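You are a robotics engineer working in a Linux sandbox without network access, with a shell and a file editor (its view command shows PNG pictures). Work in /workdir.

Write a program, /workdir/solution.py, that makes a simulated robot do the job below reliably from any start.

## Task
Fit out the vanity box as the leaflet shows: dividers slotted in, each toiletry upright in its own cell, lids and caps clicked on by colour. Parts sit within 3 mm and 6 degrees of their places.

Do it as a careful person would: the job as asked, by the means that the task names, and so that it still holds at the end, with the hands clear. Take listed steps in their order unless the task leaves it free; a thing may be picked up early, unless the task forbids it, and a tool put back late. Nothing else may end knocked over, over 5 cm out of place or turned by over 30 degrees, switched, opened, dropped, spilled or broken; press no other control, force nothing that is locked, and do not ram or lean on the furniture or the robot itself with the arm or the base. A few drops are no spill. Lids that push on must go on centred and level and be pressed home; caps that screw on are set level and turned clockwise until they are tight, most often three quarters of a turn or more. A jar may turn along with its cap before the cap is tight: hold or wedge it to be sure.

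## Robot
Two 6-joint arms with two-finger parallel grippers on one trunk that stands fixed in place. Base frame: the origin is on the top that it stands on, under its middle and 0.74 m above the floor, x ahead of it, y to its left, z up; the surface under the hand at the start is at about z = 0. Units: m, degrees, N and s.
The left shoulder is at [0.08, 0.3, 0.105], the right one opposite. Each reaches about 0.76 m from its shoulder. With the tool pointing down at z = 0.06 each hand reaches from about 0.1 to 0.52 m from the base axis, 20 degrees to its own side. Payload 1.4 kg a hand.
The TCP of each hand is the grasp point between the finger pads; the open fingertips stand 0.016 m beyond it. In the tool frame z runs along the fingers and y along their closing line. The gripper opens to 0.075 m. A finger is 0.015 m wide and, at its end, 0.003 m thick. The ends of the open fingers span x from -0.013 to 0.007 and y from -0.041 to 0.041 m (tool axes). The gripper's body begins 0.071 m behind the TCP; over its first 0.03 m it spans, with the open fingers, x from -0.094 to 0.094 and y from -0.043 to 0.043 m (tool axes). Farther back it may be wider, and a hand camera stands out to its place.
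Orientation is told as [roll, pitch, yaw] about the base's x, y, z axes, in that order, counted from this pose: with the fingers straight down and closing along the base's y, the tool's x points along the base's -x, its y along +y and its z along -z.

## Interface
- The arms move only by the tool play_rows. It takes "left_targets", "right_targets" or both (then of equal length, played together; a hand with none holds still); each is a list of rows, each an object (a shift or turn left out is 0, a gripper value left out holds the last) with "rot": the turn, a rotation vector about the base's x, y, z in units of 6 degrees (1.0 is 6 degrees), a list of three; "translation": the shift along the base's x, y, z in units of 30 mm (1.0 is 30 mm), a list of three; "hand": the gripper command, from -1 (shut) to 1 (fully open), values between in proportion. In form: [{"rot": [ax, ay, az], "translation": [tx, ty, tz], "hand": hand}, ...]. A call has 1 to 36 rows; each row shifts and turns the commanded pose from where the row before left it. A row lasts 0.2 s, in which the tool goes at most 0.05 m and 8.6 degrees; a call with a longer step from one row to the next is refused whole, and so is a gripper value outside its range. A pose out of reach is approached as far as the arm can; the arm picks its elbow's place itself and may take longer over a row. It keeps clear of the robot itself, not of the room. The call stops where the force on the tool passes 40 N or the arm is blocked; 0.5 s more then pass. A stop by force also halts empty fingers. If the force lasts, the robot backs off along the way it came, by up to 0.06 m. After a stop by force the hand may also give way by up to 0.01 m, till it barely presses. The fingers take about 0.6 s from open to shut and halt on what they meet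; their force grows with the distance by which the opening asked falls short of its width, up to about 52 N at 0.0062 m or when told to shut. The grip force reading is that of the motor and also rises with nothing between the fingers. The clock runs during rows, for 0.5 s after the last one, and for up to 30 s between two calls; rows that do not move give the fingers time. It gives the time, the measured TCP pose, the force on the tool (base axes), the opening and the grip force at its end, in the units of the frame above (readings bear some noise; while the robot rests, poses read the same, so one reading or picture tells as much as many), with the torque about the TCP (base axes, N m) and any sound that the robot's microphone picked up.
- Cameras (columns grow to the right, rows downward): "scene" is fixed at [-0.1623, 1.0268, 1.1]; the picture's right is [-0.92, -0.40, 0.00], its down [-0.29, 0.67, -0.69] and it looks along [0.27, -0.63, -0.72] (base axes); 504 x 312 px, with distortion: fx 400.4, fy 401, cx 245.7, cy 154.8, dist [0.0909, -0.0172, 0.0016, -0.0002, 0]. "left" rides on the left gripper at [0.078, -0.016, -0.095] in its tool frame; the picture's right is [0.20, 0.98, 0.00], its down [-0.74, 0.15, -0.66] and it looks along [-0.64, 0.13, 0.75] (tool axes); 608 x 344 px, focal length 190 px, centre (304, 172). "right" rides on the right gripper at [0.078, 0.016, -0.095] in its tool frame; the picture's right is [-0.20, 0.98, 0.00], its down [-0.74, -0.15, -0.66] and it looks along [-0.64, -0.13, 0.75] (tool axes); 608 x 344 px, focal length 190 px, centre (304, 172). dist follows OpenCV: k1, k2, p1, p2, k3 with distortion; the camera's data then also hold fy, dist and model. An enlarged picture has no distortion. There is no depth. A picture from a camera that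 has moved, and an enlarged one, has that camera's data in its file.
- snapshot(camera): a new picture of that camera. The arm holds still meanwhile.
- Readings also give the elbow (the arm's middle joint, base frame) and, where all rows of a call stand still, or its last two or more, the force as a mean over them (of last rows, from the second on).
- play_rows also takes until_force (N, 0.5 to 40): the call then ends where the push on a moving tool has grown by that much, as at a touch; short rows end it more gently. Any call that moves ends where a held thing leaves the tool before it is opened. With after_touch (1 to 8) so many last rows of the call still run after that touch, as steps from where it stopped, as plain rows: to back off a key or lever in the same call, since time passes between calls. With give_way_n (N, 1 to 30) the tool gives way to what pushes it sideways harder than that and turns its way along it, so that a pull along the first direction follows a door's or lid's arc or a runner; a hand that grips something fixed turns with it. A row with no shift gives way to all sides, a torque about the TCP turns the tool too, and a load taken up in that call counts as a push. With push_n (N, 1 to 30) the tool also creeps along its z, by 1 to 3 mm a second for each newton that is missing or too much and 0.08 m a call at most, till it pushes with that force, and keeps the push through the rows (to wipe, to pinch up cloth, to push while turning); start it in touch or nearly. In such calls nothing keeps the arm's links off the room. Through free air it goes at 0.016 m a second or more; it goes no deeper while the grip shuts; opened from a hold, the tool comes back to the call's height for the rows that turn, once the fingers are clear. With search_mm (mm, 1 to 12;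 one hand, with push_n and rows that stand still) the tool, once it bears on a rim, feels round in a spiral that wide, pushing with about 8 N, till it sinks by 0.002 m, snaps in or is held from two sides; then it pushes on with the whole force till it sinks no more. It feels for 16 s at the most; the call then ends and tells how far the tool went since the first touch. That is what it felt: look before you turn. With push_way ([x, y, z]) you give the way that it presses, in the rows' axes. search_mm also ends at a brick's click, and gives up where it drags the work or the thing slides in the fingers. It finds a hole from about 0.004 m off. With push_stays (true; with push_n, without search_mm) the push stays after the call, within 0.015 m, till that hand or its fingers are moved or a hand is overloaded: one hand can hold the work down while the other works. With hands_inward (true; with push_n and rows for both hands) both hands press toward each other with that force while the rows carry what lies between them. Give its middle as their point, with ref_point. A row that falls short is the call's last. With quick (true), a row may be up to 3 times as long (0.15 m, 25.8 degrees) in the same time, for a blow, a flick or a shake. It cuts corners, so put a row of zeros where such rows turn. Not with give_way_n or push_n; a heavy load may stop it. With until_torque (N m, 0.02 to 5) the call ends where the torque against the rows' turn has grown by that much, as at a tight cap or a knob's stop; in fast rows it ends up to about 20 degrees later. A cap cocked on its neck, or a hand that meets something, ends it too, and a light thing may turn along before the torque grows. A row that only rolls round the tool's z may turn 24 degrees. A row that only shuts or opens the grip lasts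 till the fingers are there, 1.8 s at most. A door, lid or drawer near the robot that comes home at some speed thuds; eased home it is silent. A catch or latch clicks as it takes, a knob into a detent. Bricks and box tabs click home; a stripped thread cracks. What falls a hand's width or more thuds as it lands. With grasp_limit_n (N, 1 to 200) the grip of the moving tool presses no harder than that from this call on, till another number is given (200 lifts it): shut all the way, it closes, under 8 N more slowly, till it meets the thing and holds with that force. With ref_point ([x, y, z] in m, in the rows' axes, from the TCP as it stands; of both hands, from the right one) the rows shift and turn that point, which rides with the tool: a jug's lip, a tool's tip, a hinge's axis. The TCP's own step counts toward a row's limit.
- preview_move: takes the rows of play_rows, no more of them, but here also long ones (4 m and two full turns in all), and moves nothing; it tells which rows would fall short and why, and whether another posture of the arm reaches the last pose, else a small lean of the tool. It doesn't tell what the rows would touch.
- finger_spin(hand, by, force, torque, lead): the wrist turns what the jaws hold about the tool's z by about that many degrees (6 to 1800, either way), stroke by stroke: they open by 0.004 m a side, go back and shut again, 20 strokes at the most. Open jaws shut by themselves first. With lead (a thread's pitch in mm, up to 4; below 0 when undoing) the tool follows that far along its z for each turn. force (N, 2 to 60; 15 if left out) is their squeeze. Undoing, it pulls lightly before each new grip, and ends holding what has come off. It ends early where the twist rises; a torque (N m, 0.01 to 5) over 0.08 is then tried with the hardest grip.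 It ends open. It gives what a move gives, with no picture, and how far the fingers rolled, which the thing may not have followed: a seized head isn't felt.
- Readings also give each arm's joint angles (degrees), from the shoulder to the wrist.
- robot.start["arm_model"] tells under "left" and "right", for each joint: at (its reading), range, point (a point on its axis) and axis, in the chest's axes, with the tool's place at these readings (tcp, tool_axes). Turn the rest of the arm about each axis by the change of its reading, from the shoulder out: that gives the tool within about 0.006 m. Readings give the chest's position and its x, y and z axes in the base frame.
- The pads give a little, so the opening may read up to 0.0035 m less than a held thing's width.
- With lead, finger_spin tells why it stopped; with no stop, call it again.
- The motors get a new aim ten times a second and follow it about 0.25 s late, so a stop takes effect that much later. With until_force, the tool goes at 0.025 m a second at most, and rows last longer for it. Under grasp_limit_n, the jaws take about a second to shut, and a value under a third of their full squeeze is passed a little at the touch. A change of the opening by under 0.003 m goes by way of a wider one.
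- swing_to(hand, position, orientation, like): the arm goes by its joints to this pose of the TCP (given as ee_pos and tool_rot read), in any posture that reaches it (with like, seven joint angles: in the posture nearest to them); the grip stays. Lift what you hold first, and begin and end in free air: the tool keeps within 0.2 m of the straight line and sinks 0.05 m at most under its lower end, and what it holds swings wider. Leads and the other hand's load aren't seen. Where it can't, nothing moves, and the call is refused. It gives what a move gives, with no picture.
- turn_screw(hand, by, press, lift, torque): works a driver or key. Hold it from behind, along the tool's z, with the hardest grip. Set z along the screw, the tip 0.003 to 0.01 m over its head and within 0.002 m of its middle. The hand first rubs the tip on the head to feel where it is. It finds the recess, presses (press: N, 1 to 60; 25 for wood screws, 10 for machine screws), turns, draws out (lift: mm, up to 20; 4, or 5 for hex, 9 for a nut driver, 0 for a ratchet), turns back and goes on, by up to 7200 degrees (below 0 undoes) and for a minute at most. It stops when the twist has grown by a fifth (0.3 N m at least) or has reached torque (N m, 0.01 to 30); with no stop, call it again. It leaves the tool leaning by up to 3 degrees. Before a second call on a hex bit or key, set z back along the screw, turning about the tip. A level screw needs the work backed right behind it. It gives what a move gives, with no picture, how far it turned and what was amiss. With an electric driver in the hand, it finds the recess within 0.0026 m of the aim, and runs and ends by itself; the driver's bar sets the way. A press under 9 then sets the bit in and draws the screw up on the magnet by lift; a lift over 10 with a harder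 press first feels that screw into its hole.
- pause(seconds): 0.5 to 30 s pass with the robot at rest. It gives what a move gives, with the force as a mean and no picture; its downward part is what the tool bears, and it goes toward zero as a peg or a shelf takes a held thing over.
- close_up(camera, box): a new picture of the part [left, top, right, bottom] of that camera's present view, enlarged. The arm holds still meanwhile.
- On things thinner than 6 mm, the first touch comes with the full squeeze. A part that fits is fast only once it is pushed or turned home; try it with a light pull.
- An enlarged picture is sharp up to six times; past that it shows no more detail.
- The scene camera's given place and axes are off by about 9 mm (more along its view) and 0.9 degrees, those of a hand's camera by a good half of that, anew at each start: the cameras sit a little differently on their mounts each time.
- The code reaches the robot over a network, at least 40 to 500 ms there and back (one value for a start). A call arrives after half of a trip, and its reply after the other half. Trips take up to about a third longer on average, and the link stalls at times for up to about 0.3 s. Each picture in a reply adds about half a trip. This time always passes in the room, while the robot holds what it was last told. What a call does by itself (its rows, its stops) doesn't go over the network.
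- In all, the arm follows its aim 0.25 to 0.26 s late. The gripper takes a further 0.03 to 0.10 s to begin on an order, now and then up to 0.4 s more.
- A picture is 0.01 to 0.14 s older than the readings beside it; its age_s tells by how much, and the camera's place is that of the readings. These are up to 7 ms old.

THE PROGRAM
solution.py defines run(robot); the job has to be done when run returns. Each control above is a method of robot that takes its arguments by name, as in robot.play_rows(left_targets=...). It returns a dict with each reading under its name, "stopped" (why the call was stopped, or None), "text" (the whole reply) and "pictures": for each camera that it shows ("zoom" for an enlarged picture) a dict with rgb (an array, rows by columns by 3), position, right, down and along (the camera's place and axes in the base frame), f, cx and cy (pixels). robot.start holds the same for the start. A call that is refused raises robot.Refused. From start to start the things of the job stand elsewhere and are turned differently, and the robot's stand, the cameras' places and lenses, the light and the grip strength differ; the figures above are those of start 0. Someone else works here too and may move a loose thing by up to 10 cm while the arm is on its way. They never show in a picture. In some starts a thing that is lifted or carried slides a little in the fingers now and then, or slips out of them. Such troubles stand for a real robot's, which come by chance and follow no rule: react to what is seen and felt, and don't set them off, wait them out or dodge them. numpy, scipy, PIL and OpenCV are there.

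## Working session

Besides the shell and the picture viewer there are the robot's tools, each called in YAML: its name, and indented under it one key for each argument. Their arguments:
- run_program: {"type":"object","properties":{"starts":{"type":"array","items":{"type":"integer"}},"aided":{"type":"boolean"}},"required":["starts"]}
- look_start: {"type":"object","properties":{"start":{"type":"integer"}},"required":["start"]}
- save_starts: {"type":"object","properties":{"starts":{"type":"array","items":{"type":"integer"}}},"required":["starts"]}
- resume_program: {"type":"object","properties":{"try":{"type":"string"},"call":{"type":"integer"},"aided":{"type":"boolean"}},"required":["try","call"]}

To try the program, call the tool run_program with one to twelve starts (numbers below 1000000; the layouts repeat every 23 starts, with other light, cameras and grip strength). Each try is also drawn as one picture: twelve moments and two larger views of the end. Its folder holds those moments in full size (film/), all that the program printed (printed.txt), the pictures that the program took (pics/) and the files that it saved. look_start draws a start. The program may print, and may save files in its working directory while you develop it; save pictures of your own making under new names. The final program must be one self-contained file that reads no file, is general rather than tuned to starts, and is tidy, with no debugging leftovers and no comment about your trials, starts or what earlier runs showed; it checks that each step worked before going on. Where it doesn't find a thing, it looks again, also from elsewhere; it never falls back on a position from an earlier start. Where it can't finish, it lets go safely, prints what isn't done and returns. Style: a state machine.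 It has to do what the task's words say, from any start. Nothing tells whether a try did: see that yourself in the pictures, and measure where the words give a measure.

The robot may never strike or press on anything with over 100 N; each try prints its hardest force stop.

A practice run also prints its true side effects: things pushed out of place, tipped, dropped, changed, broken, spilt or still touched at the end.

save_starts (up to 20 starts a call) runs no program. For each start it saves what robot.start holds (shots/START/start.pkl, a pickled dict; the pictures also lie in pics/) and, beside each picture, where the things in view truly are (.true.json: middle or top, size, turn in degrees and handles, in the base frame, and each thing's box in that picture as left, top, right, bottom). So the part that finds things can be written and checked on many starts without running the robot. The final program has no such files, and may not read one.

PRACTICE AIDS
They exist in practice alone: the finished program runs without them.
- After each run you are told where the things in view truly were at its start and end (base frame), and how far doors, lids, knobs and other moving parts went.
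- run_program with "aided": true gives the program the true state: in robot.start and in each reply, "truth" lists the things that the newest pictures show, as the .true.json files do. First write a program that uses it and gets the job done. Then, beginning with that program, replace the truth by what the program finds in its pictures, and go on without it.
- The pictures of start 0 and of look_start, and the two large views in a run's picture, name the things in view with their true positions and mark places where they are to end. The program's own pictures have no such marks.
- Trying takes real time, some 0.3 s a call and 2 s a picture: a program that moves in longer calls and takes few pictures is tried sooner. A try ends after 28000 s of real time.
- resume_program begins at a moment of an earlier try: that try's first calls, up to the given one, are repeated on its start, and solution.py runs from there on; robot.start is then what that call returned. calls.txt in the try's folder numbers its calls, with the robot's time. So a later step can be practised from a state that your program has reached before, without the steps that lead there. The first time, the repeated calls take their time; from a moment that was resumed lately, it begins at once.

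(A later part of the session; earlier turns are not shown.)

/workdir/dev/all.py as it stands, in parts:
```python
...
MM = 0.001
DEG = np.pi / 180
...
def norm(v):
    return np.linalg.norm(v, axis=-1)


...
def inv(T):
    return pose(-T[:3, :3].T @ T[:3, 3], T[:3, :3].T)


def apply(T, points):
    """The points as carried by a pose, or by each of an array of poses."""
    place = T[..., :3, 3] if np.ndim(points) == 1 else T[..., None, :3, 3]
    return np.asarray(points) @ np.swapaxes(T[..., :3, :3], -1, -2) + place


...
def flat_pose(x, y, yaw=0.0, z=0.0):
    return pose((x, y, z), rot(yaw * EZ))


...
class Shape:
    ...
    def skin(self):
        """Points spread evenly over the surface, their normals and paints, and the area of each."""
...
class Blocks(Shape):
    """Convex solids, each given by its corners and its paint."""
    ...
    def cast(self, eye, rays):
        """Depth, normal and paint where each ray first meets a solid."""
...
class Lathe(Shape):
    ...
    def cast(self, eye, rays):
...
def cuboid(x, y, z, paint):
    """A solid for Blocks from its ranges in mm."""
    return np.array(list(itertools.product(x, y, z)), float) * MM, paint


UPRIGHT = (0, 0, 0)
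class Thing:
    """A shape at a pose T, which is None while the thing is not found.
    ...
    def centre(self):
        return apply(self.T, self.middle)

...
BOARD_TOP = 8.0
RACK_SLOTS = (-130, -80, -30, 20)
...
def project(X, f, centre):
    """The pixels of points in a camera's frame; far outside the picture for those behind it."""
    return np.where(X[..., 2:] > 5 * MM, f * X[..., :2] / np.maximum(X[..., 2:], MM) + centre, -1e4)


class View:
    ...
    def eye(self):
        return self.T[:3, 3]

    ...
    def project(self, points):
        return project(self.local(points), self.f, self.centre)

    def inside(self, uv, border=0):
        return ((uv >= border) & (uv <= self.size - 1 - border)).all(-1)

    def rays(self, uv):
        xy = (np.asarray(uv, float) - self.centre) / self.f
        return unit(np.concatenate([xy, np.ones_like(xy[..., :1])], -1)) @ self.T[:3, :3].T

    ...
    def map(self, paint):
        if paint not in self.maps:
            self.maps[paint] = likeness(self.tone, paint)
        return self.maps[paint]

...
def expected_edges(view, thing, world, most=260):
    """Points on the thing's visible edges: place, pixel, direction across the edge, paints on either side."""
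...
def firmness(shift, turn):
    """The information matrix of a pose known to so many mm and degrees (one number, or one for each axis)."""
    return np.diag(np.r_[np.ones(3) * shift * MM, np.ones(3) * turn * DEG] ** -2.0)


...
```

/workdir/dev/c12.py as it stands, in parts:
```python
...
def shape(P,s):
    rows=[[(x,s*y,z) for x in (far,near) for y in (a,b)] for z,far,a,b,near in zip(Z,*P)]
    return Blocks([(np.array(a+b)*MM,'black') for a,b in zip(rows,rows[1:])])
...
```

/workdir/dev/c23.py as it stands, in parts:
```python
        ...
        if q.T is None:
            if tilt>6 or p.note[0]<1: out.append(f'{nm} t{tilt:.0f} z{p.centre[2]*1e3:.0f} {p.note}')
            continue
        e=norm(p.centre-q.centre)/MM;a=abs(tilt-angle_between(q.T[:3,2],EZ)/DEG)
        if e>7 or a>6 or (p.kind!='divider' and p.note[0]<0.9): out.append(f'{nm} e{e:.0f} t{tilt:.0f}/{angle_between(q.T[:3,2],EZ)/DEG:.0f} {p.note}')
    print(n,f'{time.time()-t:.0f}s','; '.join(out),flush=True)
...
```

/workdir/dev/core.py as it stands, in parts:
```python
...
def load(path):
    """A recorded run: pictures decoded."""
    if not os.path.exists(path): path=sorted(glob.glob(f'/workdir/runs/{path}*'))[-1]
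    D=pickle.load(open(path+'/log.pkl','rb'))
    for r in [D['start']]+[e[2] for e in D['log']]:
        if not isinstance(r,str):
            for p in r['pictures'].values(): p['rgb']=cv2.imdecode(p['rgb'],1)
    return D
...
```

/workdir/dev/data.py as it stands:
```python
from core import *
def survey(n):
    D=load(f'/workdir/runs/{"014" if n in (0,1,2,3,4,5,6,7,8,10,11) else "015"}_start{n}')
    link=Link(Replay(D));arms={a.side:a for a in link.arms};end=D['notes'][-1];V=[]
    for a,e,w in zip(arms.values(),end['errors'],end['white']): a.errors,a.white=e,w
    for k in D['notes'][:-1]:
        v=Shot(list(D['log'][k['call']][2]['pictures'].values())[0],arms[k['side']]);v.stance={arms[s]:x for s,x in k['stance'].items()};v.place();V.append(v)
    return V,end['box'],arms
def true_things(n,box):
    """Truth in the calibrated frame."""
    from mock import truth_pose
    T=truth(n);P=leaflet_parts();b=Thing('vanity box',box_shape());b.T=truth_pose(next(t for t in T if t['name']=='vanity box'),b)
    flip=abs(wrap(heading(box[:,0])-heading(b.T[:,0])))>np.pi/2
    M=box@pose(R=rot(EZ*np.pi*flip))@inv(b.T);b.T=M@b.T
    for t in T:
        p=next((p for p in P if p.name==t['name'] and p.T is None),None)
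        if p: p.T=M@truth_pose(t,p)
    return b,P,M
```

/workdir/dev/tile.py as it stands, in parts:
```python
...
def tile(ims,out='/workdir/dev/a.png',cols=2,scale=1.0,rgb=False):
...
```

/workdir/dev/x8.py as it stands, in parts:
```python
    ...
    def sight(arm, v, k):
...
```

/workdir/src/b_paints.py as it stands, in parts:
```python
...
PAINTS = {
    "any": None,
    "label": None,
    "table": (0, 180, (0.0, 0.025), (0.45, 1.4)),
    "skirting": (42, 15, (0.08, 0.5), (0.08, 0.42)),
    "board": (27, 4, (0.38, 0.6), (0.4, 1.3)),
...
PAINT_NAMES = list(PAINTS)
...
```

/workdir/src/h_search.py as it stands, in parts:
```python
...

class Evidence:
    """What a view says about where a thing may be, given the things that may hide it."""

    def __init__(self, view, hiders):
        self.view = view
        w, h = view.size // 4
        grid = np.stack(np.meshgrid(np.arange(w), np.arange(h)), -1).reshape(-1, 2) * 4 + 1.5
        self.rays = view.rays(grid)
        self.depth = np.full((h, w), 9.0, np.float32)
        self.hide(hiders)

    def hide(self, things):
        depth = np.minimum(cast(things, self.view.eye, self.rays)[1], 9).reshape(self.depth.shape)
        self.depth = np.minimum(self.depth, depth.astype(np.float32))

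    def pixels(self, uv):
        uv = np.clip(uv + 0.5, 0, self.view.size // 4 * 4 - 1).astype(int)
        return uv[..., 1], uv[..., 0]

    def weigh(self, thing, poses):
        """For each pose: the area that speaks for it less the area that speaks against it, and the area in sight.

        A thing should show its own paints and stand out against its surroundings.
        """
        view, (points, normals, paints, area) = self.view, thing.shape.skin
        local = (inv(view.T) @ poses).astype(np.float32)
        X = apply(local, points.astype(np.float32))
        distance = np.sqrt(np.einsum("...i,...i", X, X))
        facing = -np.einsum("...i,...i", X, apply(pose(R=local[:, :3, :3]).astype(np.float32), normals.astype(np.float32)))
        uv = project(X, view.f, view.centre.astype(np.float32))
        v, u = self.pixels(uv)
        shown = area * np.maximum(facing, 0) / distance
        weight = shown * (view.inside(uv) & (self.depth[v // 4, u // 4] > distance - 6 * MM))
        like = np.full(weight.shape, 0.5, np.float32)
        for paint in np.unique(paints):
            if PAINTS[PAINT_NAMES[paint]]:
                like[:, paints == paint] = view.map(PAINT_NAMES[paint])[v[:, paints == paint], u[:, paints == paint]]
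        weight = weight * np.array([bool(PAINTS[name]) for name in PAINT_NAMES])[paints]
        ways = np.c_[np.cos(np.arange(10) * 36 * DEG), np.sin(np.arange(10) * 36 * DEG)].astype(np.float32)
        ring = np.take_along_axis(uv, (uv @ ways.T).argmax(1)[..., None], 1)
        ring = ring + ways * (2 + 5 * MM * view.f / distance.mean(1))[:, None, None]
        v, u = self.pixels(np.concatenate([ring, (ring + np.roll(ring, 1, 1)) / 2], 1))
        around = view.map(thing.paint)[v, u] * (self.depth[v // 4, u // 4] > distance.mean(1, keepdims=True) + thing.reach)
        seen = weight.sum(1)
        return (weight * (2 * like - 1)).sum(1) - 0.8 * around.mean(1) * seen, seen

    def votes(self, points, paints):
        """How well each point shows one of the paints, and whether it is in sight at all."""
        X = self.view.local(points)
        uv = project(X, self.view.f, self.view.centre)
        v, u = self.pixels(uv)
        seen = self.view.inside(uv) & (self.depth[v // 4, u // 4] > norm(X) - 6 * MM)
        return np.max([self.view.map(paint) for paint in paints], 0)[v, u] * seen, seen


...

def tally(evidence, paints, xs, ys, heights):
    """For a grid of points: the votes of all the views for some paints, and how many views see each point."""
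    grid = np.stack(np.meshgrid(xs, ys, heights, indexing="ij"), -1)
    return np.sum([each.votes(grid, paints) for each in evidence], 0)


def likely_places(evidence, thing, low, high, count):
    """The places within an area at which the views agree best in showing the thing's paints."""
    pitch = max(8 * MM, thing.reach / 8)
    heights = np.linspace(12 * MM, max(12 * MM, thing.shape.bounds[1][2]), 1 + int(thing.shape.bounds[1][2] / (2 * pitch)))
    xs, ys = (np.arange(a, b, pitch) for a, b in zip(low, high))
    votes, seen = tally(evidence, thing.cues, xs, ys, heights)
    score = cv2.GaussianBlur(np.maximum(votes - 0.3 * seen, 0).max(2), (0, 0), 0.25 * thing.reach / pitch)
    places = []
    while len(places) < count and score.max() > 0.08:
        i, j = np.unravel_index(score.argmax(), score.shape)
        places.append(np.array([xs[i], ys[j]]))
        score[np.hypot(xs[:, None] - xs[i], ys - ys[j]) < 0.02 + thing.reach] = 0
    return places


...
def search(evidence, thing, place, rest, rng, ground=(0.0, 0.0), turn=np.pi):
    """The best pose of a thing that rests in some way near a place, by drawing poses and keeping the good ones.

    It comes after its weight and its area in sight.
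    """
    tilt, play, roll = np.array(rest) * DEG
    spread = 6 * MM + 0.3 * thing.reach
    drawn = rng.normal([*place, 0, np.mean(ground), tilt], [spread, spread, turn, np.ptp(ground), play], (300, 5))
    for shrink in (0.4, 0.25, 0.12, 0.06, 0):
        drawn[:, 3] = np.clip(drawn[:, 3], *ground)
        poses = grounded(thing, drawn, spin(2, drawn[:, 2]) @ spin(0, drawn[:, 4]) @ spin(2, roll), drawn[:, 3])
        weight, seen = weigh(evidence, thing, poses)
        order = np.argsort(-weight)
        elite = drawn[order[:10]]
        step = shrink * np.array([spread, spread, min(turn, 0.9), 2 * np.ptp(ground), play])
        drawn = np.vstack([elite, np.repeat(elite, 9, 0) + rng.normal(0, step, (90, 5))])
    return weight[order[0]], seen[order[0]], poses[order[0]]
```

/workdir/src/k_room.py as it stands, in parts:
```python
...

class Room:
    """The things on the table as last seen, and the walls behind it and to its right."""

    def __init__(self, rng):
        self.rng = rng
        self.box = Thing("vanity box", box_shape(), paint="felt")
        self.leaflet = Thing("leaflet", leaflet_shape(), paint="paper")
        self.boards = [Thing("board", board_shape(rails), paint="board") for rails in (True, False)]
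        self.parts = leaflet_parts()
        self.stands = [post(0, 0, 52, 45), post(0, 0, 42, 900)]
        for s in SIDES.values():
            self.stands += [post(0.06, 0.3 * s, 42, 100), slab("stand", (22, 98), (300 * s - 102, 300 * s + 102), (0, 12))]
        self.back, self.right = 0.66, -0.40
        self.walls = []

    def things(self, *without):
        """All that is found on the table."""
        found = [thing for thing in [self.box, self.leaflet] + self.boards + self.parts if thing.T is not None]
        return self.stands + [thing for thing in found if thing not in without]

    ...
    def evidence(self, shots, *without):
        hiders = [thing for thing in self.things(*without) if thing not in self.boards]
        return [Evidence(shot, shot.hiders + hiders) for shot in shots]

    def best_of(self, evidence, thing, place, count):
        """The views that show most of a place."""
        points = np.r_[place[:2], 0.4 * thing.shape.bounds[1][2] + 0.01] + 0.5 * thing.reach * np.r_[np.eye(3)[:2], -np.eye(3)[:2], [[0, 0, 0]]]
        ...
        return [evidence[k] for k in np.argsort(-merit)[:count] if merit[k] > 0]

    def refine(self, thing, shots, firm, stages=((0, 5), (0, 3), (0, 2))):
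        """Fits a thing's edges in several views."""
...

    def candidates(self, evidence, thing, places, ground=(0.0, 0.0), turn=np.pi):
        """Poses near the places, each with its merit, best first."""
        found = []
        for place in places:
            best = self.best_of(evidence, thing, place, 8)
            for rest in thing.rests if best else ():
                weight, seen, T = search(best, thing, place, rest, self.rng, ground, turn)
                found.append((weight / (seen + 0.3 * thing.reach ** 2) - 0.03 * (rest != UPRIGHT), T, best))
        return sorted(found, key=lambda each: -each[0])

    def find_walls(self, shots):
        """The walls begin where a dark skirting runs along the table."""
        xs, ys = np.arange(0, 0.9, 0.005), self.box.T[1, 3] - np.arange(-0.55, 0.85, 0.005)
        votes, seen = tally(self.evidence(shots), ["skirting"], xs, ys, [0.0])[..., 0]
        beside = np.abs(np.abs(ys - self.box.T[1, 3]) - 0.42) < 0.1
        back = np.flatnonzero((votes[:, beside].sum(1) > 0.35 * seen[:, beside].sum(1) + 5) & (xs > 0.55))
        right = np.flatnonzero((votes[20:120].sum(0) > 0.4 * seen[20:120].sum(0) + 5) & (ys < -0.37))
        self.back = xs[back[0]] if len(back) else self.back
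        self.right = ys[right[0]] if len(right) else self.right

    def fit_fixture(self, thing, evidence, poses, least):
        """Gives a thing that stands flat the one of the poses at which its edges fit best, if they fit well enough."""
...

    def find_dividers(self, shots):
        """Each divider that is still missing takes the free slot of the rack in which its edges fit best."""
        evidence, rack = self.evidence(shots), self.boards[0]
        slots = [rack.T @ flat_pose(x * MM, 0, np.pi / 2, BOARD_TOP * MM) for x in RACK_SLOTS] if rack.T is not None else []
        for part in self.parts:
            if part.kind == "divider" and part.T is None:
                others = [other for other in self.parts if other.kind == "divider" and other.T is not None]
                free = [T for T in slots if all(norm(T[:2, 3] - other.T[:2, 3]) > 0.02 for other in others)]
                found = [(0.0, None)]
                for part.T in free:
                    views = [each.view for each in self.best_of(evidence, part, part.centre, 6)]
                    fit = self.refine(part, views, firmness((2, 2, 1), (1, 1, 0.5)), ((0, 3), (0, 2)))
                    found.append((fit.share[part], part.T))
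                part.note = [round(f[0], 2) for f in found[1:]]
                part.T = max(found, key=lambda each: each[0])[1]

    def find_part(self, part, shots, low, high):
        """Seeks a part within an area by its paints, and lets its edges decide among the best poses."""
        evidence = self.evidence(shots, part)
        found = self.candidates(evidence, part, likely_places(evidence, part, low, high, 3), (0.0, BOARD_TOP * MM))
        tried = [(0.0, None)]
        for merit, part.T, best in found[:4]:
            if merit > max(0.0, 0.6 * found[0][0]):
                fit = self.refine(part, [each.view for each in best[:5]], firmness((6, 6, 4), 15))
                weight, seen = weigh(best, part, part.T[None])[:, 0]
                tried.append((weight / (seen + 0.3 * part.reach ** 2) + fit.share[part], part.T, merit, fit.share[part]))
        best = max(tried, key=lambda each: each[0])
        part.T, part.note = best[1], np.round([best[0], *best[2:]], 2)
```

```bash
cd /workdir && python3 - <<'E'
p='src/h_search.py';s=open(p).read()
s=s[:s.index('class Evidence:')]+'''class Evidence:
    """What a view says about where a thing may be, beside the things that are known already."""

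    def __init__(self, view, known):
        self.view, self.maps = view, {}
        w, h = view.size // 4
        grid = np.stack(np.meshgrid(np.arange(w), np.arange(h)), -1).reshape(-1, 2) * 4 + 1.5
        _, depth, _, paints = cast(view.hiders + known, view.eye, view.rays(grid))
        self.depth, self.usual = np.minimum(depth, 9).reshape(h, w), np.zeros(view.rgb.shape[:2], np.float32)
        for paint in np.unique(paints):
            name = PAINT_NAMES[paint]
            where = cv2.dilate(np.uint8(paints == paint).reshape(h, w), np.ones((3, 3)))
            where = cv2.resize(where, tuple(view.size), interpolation=cv2.INTER_NEAREST)
            self.usual = np.maximum(self.usual, where * (view.map(name) if PAINTS[name] else np.float32(0.75)))

    def news(self, paint):
        """How well each pixel suits a paint and not the known things."""
        if paint not in self.maps:
            self.maps[paint] = self.view.map(paint) * (1 - self.usual)
        return self.maps[paint]

    def pixels(self, uv):
        uv = np.clip(uv + 0.5, 0, self.view.size // 4 * 4 - 1).astype(int)
        return uv[..., 1], uv[..., 0]

    def weigh(self, thing, poses):
        """For each pose: the area that speaks for it less the area that speaks against it, and the area in sight.

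        A thing should show its own paints, and they should end at its outline.
        """
        view, (points, normals, paints, area) = self.view, thing.shape.skin
        local = (inv(view.T) @ poses).astype(np.float32)
        X = apply(local, points.astype(np.float32))
        distance = np.sqrt(np.einsum("...i,...i", X, X))
        facing = -np.einsum("...i,...i", X, normals.astype(np.float32) @ local[:, :3, :3].transpose(0, 2, 1))
        uv = project(X, view.f, view.centre.astype(np.float32))
        v, u = self.pixels(uv)
        shown = area * np.maximum(facing, 0) / distance * (view.inside(uv) & (self.depth[v // 4, u // 4] > distance - 6 * MM))
        worth = np.zeros(shown.shape, np.float32)
        for paint in np.unique(paints):
            name, at = PAINT_NAMES[paint], (v[:, paints == paint], u[:, paints == paint])
            worth[:, paints == paint] = self.news(name)[at] + view.map(name)[at] - 1 if PAINTS[name] else 0.5 - self.usual[at]
        ways = np.c_[np.cos(np.arange(10) * 36 * DEG), np.sin(np.arange(10) * 36 * DEG)].astype(np.float32)
        ring = np.take_along_axis(uv, (uv @ ways.T).argmax(1)[..., None], 1)
        ring = ring + ways * (2 + 4 * MM * view.f / distance.mean(1))[:, None, None]
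        around = self.news(thing.paint)[self.pixels(np.concatenate([ring, (ring + np.roll(ring, 1, 1)) / 2], 1))]
        seen = shown.sum(1)
        return (shown * worth).sum(1) - 0.8 * around.mean(1) * seen, seen

    def votes(self, points, paints):
        """How well each point shows one of the paints, and whether it is in sight at all."""
        X = self.view.local(points)
        uv = project(X, self.view.f, self.view.centre)
        v, u = self.pixels(uv)
        seen = self.view.inside(uv) & (self.depth[v // 4, u // 4] > norm(X) - 6 * MM)
        return np.max([self.news(paint)[v, u] for paint in paints], 0) * seen, seen


def weigh(evidence, thing, poses):
    """The merit of each pose in several views: about 1 at best, and small if little is in sight."""
    weight, seen = np.sum([each.weigh(thing, poses) for each in evidence], 0)
    return weight / (0.3 * seen + 0.7 * len(evidence) * len(thing.shape.skin[0]) * thing.shape.skin[3] / 4)


'''+s[s.index('def tally('):]
s=s.replace('''        weight, seen = weigh(evidence, thing, poses)
        order = np.argsort(-weight)
''','''        merit = weigh(evidence, thing, poses)
        order = np.argsort(-merit)
''').replace("return weight[order[0]], seen[order[0]], poses[order[0]]","return merit[order[0]], poses[order[0]]").replace('''    """The best pose of a thing that rests in some way near a place, by drawing poses and keeping the good ones.

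    It comes after its weight and its area in sight.
    """''','''    """The merit and the best pose of a thing that rests in some way near a place; poses are drawn and bred."""''')
s=s.replace("votes - 0.3 * seen, 0","votes - 0.2 * seen, 0")
open(p,'w').write(s)
p='src/k_room.py';s=open(p).read()
s=s.replace('''        hiders = [thing for thing in self.things(*without) if thing not in self.boards]
        return [Evidence(shot, shot.hiders + hiders) for shot in shots]
''','''        (x0, y0), (x1, y1) = np.array(self.table) / MM
        top = Thing("table", Blocks([cuboid((x0 - 60, x1), (y0, y1), (-20, -2), "table")]), np.eye(4))
        return [Evidence(shot, self.things(*without) + [top] * self.walled) for shot in shots]
''').replace("self.walls = []","self.walled = False")
s=s.replace('''                weight, seen, T = search(best, thing, place, rest, self.rng, ground, turn)
                found.append((weight / (seen + 0.3 * thing.reach ** 2) - 0.03 * (rest != UPRIGHT), T, best))
''','''                merit, T = search(best, thing, place, rest, self.rng, ground, turn)
                if self.has_room(thing.at(T), thing):
                    found.append((merit - 0.03 * (rest != UPRIGHT), T, best))
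''')
s=s.replace('''    def candidates(''','''    def has_room(self, thing, *without):
        """Whether a thing's middle is over the table and not within another thing."""
        low, high = self.table
        others = [other.distance(thing.centre[None])[0] for other in self.things(*self.boards, *without)]
        return (low < thing.centre[:2]).all() and (thing.centre[:2] < high).all() and min(others) > 0.3 * np.ptp(thing.shape.bounds, axis=0).min()

    def candidates(''')
s=s.replace('''        self.right = ys[right[0]] if len(right) else self.right
''','''        self.right = ys[right[0]] if len(right) else self.right
        self.walled = True
''').replace('''votes, seen = tally(self.evidence(shots), ["skirting"], xs, ys, [0.0])[..., 0]''','''votes, seen = tally([Evidence(shot, self.things() + [FLAT]) for shot in shots], ["skirting"], xs, ys, [0.0])[..., 0]''')
s=s.replace('''class Room:''','''FLAT = Thing("table", Blocks([cuboid((-200, 1000), (-1100, 1100), (-20, -2), "table")]), np.eye(4))


class Room:''')
s=s.replace('''        (x0, y0), (x1, y1) = np.array(self.table) / MM
        top = Thing("table", Blocks([cuboid((x0 - 60, x1), (y0, y1), (-20, -2), "table")]), np.eye(4))
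        return [Evidence(shot, self.things(*without) + [top] * self.walled) for shot in shots]
''','''        return [Evidence(shot, self.things(*without) + [self.top]) for shot in shots]
''').replace("self.walled = False","self.top = table_top((-0.2, -1.1), (1.0, 1.1))").replace("        self.walled = True\n","        self.top = table_top(*self.table)\n")
s=s.replace('''FLAT = Thing("table", Blocks([cuboid((-200, 1000), (-1100, 1100), (-20, -2), "table")]), np.eye(4))
''','''def table_top(low, high):
    return Thing("table", Blocks([cuboid(*np.c_[low, high] / MM, (-20, -2), "table")]), np.eye(4))
''').replace("[Evidence(shot, self.things() + [FLAT]) for shot in shots]","self.evidence(shots)")
s=s[:s.index('    def find_dividers')]+'''    def find_dividers(self, shots):
        """The dividers begin in the slots of the rack."""
        evidence, rack = self.evidence(shots), self.boards[0]
        for part, x in zip(self.parts, RACK_SLOTS):
            part.T = rack.T @ flat_pose(x * MM, 0, np.pi / 2, BOARD_TOP * MM)
        for part in self.parts[:len(RACK_SLOTS)]:
            views = [each.view for each in self.best_of(evidence, part, part.centre, 6)]
            part.note = [self.refine(part, views, firmness((2, 2, 1), (1, 1, 0.5)), ((0, 3), (0, 2))).share[part]]

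'''+s[s.index('    def find_part'):]
s=s.replace('''                weight, seen = weigh(best, part, part.T[None])[:, 0]
                tried.append((weight / (seen + 0.3 * part.reach ** 2) + fit.share[part], part.T, merit, fit.share[part]))
''','''                tried.append((weigh(best, part, part.T[None])[0] + 0.5 * fit.share[part], part.T, merit, fit.share[part]))
''')
open(p,'w').write(s)
p='src/b_paints.py';s=open(p).read()
s=s.replace('"table": (0, 180, (0.0, 0.025), (0.45, 1.4))','"table": (0, 180, (0.0, 0.03), (0.45, 1.35))')
open(p,'w').write(s)
s=open('dev/c23.py').read()
s=s.replace("p.note[0]<1:","p.note[0]<0.6:").replace("p.note[0]<0.9","p.note[0]<0.5").replace("if e>7 or a>6","if e>10 or a>8")
open('dev/c23.py','w').write(s)
E
cd dev; export OMP_NUM_THREADS=1; python3 c23.py 0 1 2 3 4 5 > o1.txt 2>&1 & python3 c23.py 12 13 14 15 16 17 > o2.txt 2>&1; wait; cat o1.txt o2.txt
```

```text
0 42s cottt NONE; coldp e5 t1/0 [0.31 0.11 0.6 ]; facep e1 t0/0 [0.39 0.15 0.44]; facel NONE
1 35s hairb e3 t1/0 [0.46 0.12 0.69]; hairc e5 t104/0 [0.47 0.22 0.46]; cottt NONE; coldp e4 t1/0 [0.29 0.07 0.57]; coldl t12 z10 [0.78 0.52 0.6 ]; facel t19 z16 [0.68 0.37 0.54]
2 35s coldp e4 t1/0 [0.37 0.06 0.7 ]; facep NONE
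3 35s hairc e4 t1/0 [0.45 0.27 0.56]; hennc e12 t2/0 [0.49 0.34 0.33]; coldp e3 t1/0 [0.28 0.12 0.48]; facel t1 z11 [0.21 0.12 0.52]
4 38s rosec e2 t157/24 [1.15 0.68 0.84]; coldp e2 t0/0 [0.46 0.08 0.74]
5 34s hairc e6 t2/0 [0.43 0.17 0.63]; rosec e4 t153/27 [1.07 0.56 0.87]; cottt NONE; facep e3 t11/12 [0.47 0.14 0.61]; facel t12 z12 [0.47 0.15 0.72]
12 41s hairb e5 t1/0 [0.47 0.24 0.73]; rosec e8 t92/180 [1.03 0.56 0.75]; cottt e2 t0/0 [0.47 0.12 0.7 ]; coldp e4 t0/0 [0.47 0.27 0.55]; facel t21 z12 [0.85 0.48 0.66]
13 38s hairb NONE; hairc e7 t179/0 [0.79 0.54 0.52]; rosec e11 t177/0 [1.09 0.75 0.78]; cottt e5 t51/51 [0.49 0.07 0.8 ]; coldp NONE; facep e7 t3/0 [0.48 0.09 0.81]; balml t11 z9 [1.25 0.81 0.88]; facel t18 z9 [0.63 0.21 0.73]
14 35s hairb e3 t1/0 [0.49 0.21 0.65]; talct e1 t0/0 [0.46 0.23 0.51]; rosec e6 t178/0 [0.84 0.29 0.88]; coldp e292 t94/13 [0.21 0.07 0.13]; facep e3 t1/0 [0.42 0.21 0.51]; coldl t72 z25 [0.16 0.03 0.34]
15 34s hairb e3 t90/90 [0.49 0.12 0.72]; rosec e3 t89/0 [0.99 0.63 0.76]; cottt NONE; facel t1 z13 [0.32 0.17 0.56]
16 35s rosec e4 t179/0 [0.9  0.56 0.63]; hennc e22 t46/12 [0.49 0.34 0.24]; coldp e3 t1/0 [0.38 0.07 0.7 ]; coldl t6 z15 [0.54 0.44 0.19]
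17 34s hairb e8 t88/90 [0.49 0.08 0.77]; hairc e2 t84/0 [0.5  0.28 0.42]; rosec e8 t83/0 [1.1  0.72 0.73]; coldp e6 t1/0 [0.34 0.07 0.67]; facep e11 t0/0 [0.5  0.19 0.78]; coldl e2 t6/0 [0.41 0.23 0.42]; facel t4 z18 [0.34 0.19 0.45]
```

```bash
cd /workdir/dev && cat >> data.py <<'E'
def room_of(n,V=None):
    D=pickle.load(open(f'/workdir/dev/room{n}.pkl','rb'));R=Room(np.random.default_rng(0));R.back,R.right=D['back'],D['right'];R.top=table_top(*R.table)
    for x,T in zip([R.box,R.leaflet]+R.boards+R.parts,D['T']): x.T=T
    return R
E
cat > c24.py <<'E'
from data import *
ims=[]
for a in sys.argv[1:]:
    n,k=map(int,a.split(':'));V,box,arms=survey(n);R=room_of(n);b,P,M=true_things(n,box);p=R.parts[k]
    if P[k].T is not None and (p.T is None or norm(p.centre-P[k].centre)>0.012): p.T=P[k].T
    ev=R.best_of(R.evidence(V,p),p,p.centre,8);print(p.name,np.round([weigh([e],p,p.T[None])[0] for e in ev],2),np.round([norm(e.view.eye-p.centre) for e in ev],2))
    for kind in (0,1):
      for e in ev:
        v=e.view;c=v.project(p.centre);r=1.5*p.reach*v.f/v.local(p.centre)[2];A=np.array([[60/r,0,60-60/r*c[0]],[0,60/r,60-60/r*c[1]]])
        im=v.rgb/v.white*130 if not kind else 255*np.dstack([np.max([e.news(c) for c in p.cues],0),v.map('white')*(p.paint=='snow'),e.usual])
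        im=np.uint8(np.clip(cv2.warpAffine(np.float32(im),A,(120,120),flags=cv2.INTER_CUBIC),0,255))
        if not kind:
            for u in expected_edges(v,p,[p])[1]: cv2.circle(im,tuple(np.int32(A@np.r_[u,1])),0,(255,0,255))
        ims.append(im)
      ims+=[im*0]*(8-len(ev))
tile(ims,cols=8,rgb=True,scale=1.1)
E
rm -f a.png; python3 c24.py 1:12 1:9 13:5 2:16
```

```text
cold cream pot [ 0.12  0.08 -0.01 -0.05 -0.03  0.17 -0.07 -0.12] [0.26 0.33 0.33 0.42 0.43 0.43 0.43 0.45]
cotton bud tub [ 0.31  0.11  0.    0.01 -0.12 -0.02 -0.07 -0.07] [0.33 0.34 0.37 0.38 0.39 0.39 0.42 0.46]
hair oil bottle [ 0.26 -0.02  0.11  0.02 -0.02 -0.05 -0.42 -0.33] [0.33 0.34 0.34 0.44 0.54 0.58 0.73 0.78]
balm lid [0.93 0.95 0.74 0.92 0.89 0.47] [0.4  0.41 0.42 0.46 0.48 0.5 ]
```

View /workdir/dev/a.png

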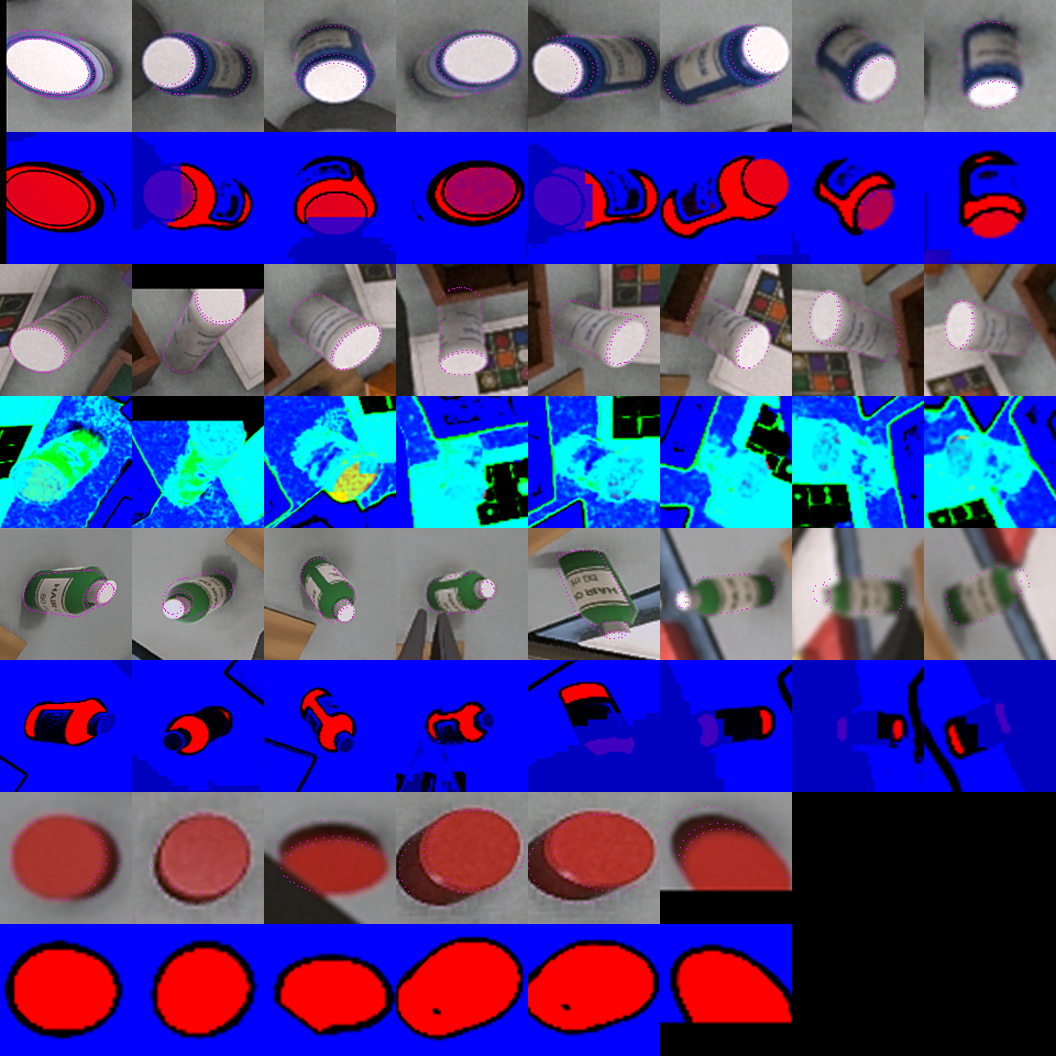

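```bash
cd /workdir; ls; wc -l src/*.py dev/*.py | tail -60; cat build.sh
```

```text
build.sh
dev
pics
runs
shots
solution.py
src
start0
   115 src/a_geometry.py
    55 src/b_paints.py
   195 src/c_solids.py
   165 src/d_shapes.py
   206 src/e_view.py
    99 src/f_kinematics.py
   233 src/g_arm.py
   109 src/h_search.py
   187 src/i_paths.py
    61 src/j_calibration.py
   126 src/k_room.py
  1551 dev/all.py
    14 dev/c1.py
    18 dev/c10.py
     5 dev/c11.py
    38 dev/c12.py
    16 dev/c13.py
     5 dev/c14.py
     9 dev/c15.py
    10 dev/c16.py
    15 dev/c17.py
     5 dev/c18.py
     7 dev/c19.py
    20 dev/c2.py
    16 dev/c20.py
    22 dev/c21.py
     5 dev/c22.py
    18 dev/c23.py
    16 dev/c24.py
    13 dev/c3.py
    33 dev/c4.py
    27 dev/c5.py
    24 dev/c6.py
    61 dev/c7.py
    16 dev/c8.py
    15 dev/c9.py
    58 dev/core.py
    22 dev/data.py
    41 dev/kin.py
    42 dev/mock.py
    32 dev/mv.py
     9 dev/plot.py
    34 dev/recorder.py
    17 dev/t1.py
     3 dev/t2.py
    14 dev/t3.py
    14 dev/tab.py
    13 dev/tile.py
     3 dev/v1.py
    35 dev/x1.py
    24 dev/x2.py
    29 dev/x3.py
    31 dev/x4.py
    31 dev/x5.py
    76 dev/x6.py
    28 dev/x7.py
    72 dev/x8.py
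  4158 total
#!/bin/bash
# build.sh            -> final solution.py ;  build.sh dev/x.py ... -> development build with the recorder
cd /workdir; if [ $# = 0 ]; then cat src/*.py > solution.py; else cat src/*.py "$@" dev/recorder.py > solution.py; fi
python3 -c "import ast;ast.parse(open('/workdir/solution.py').read())"
```

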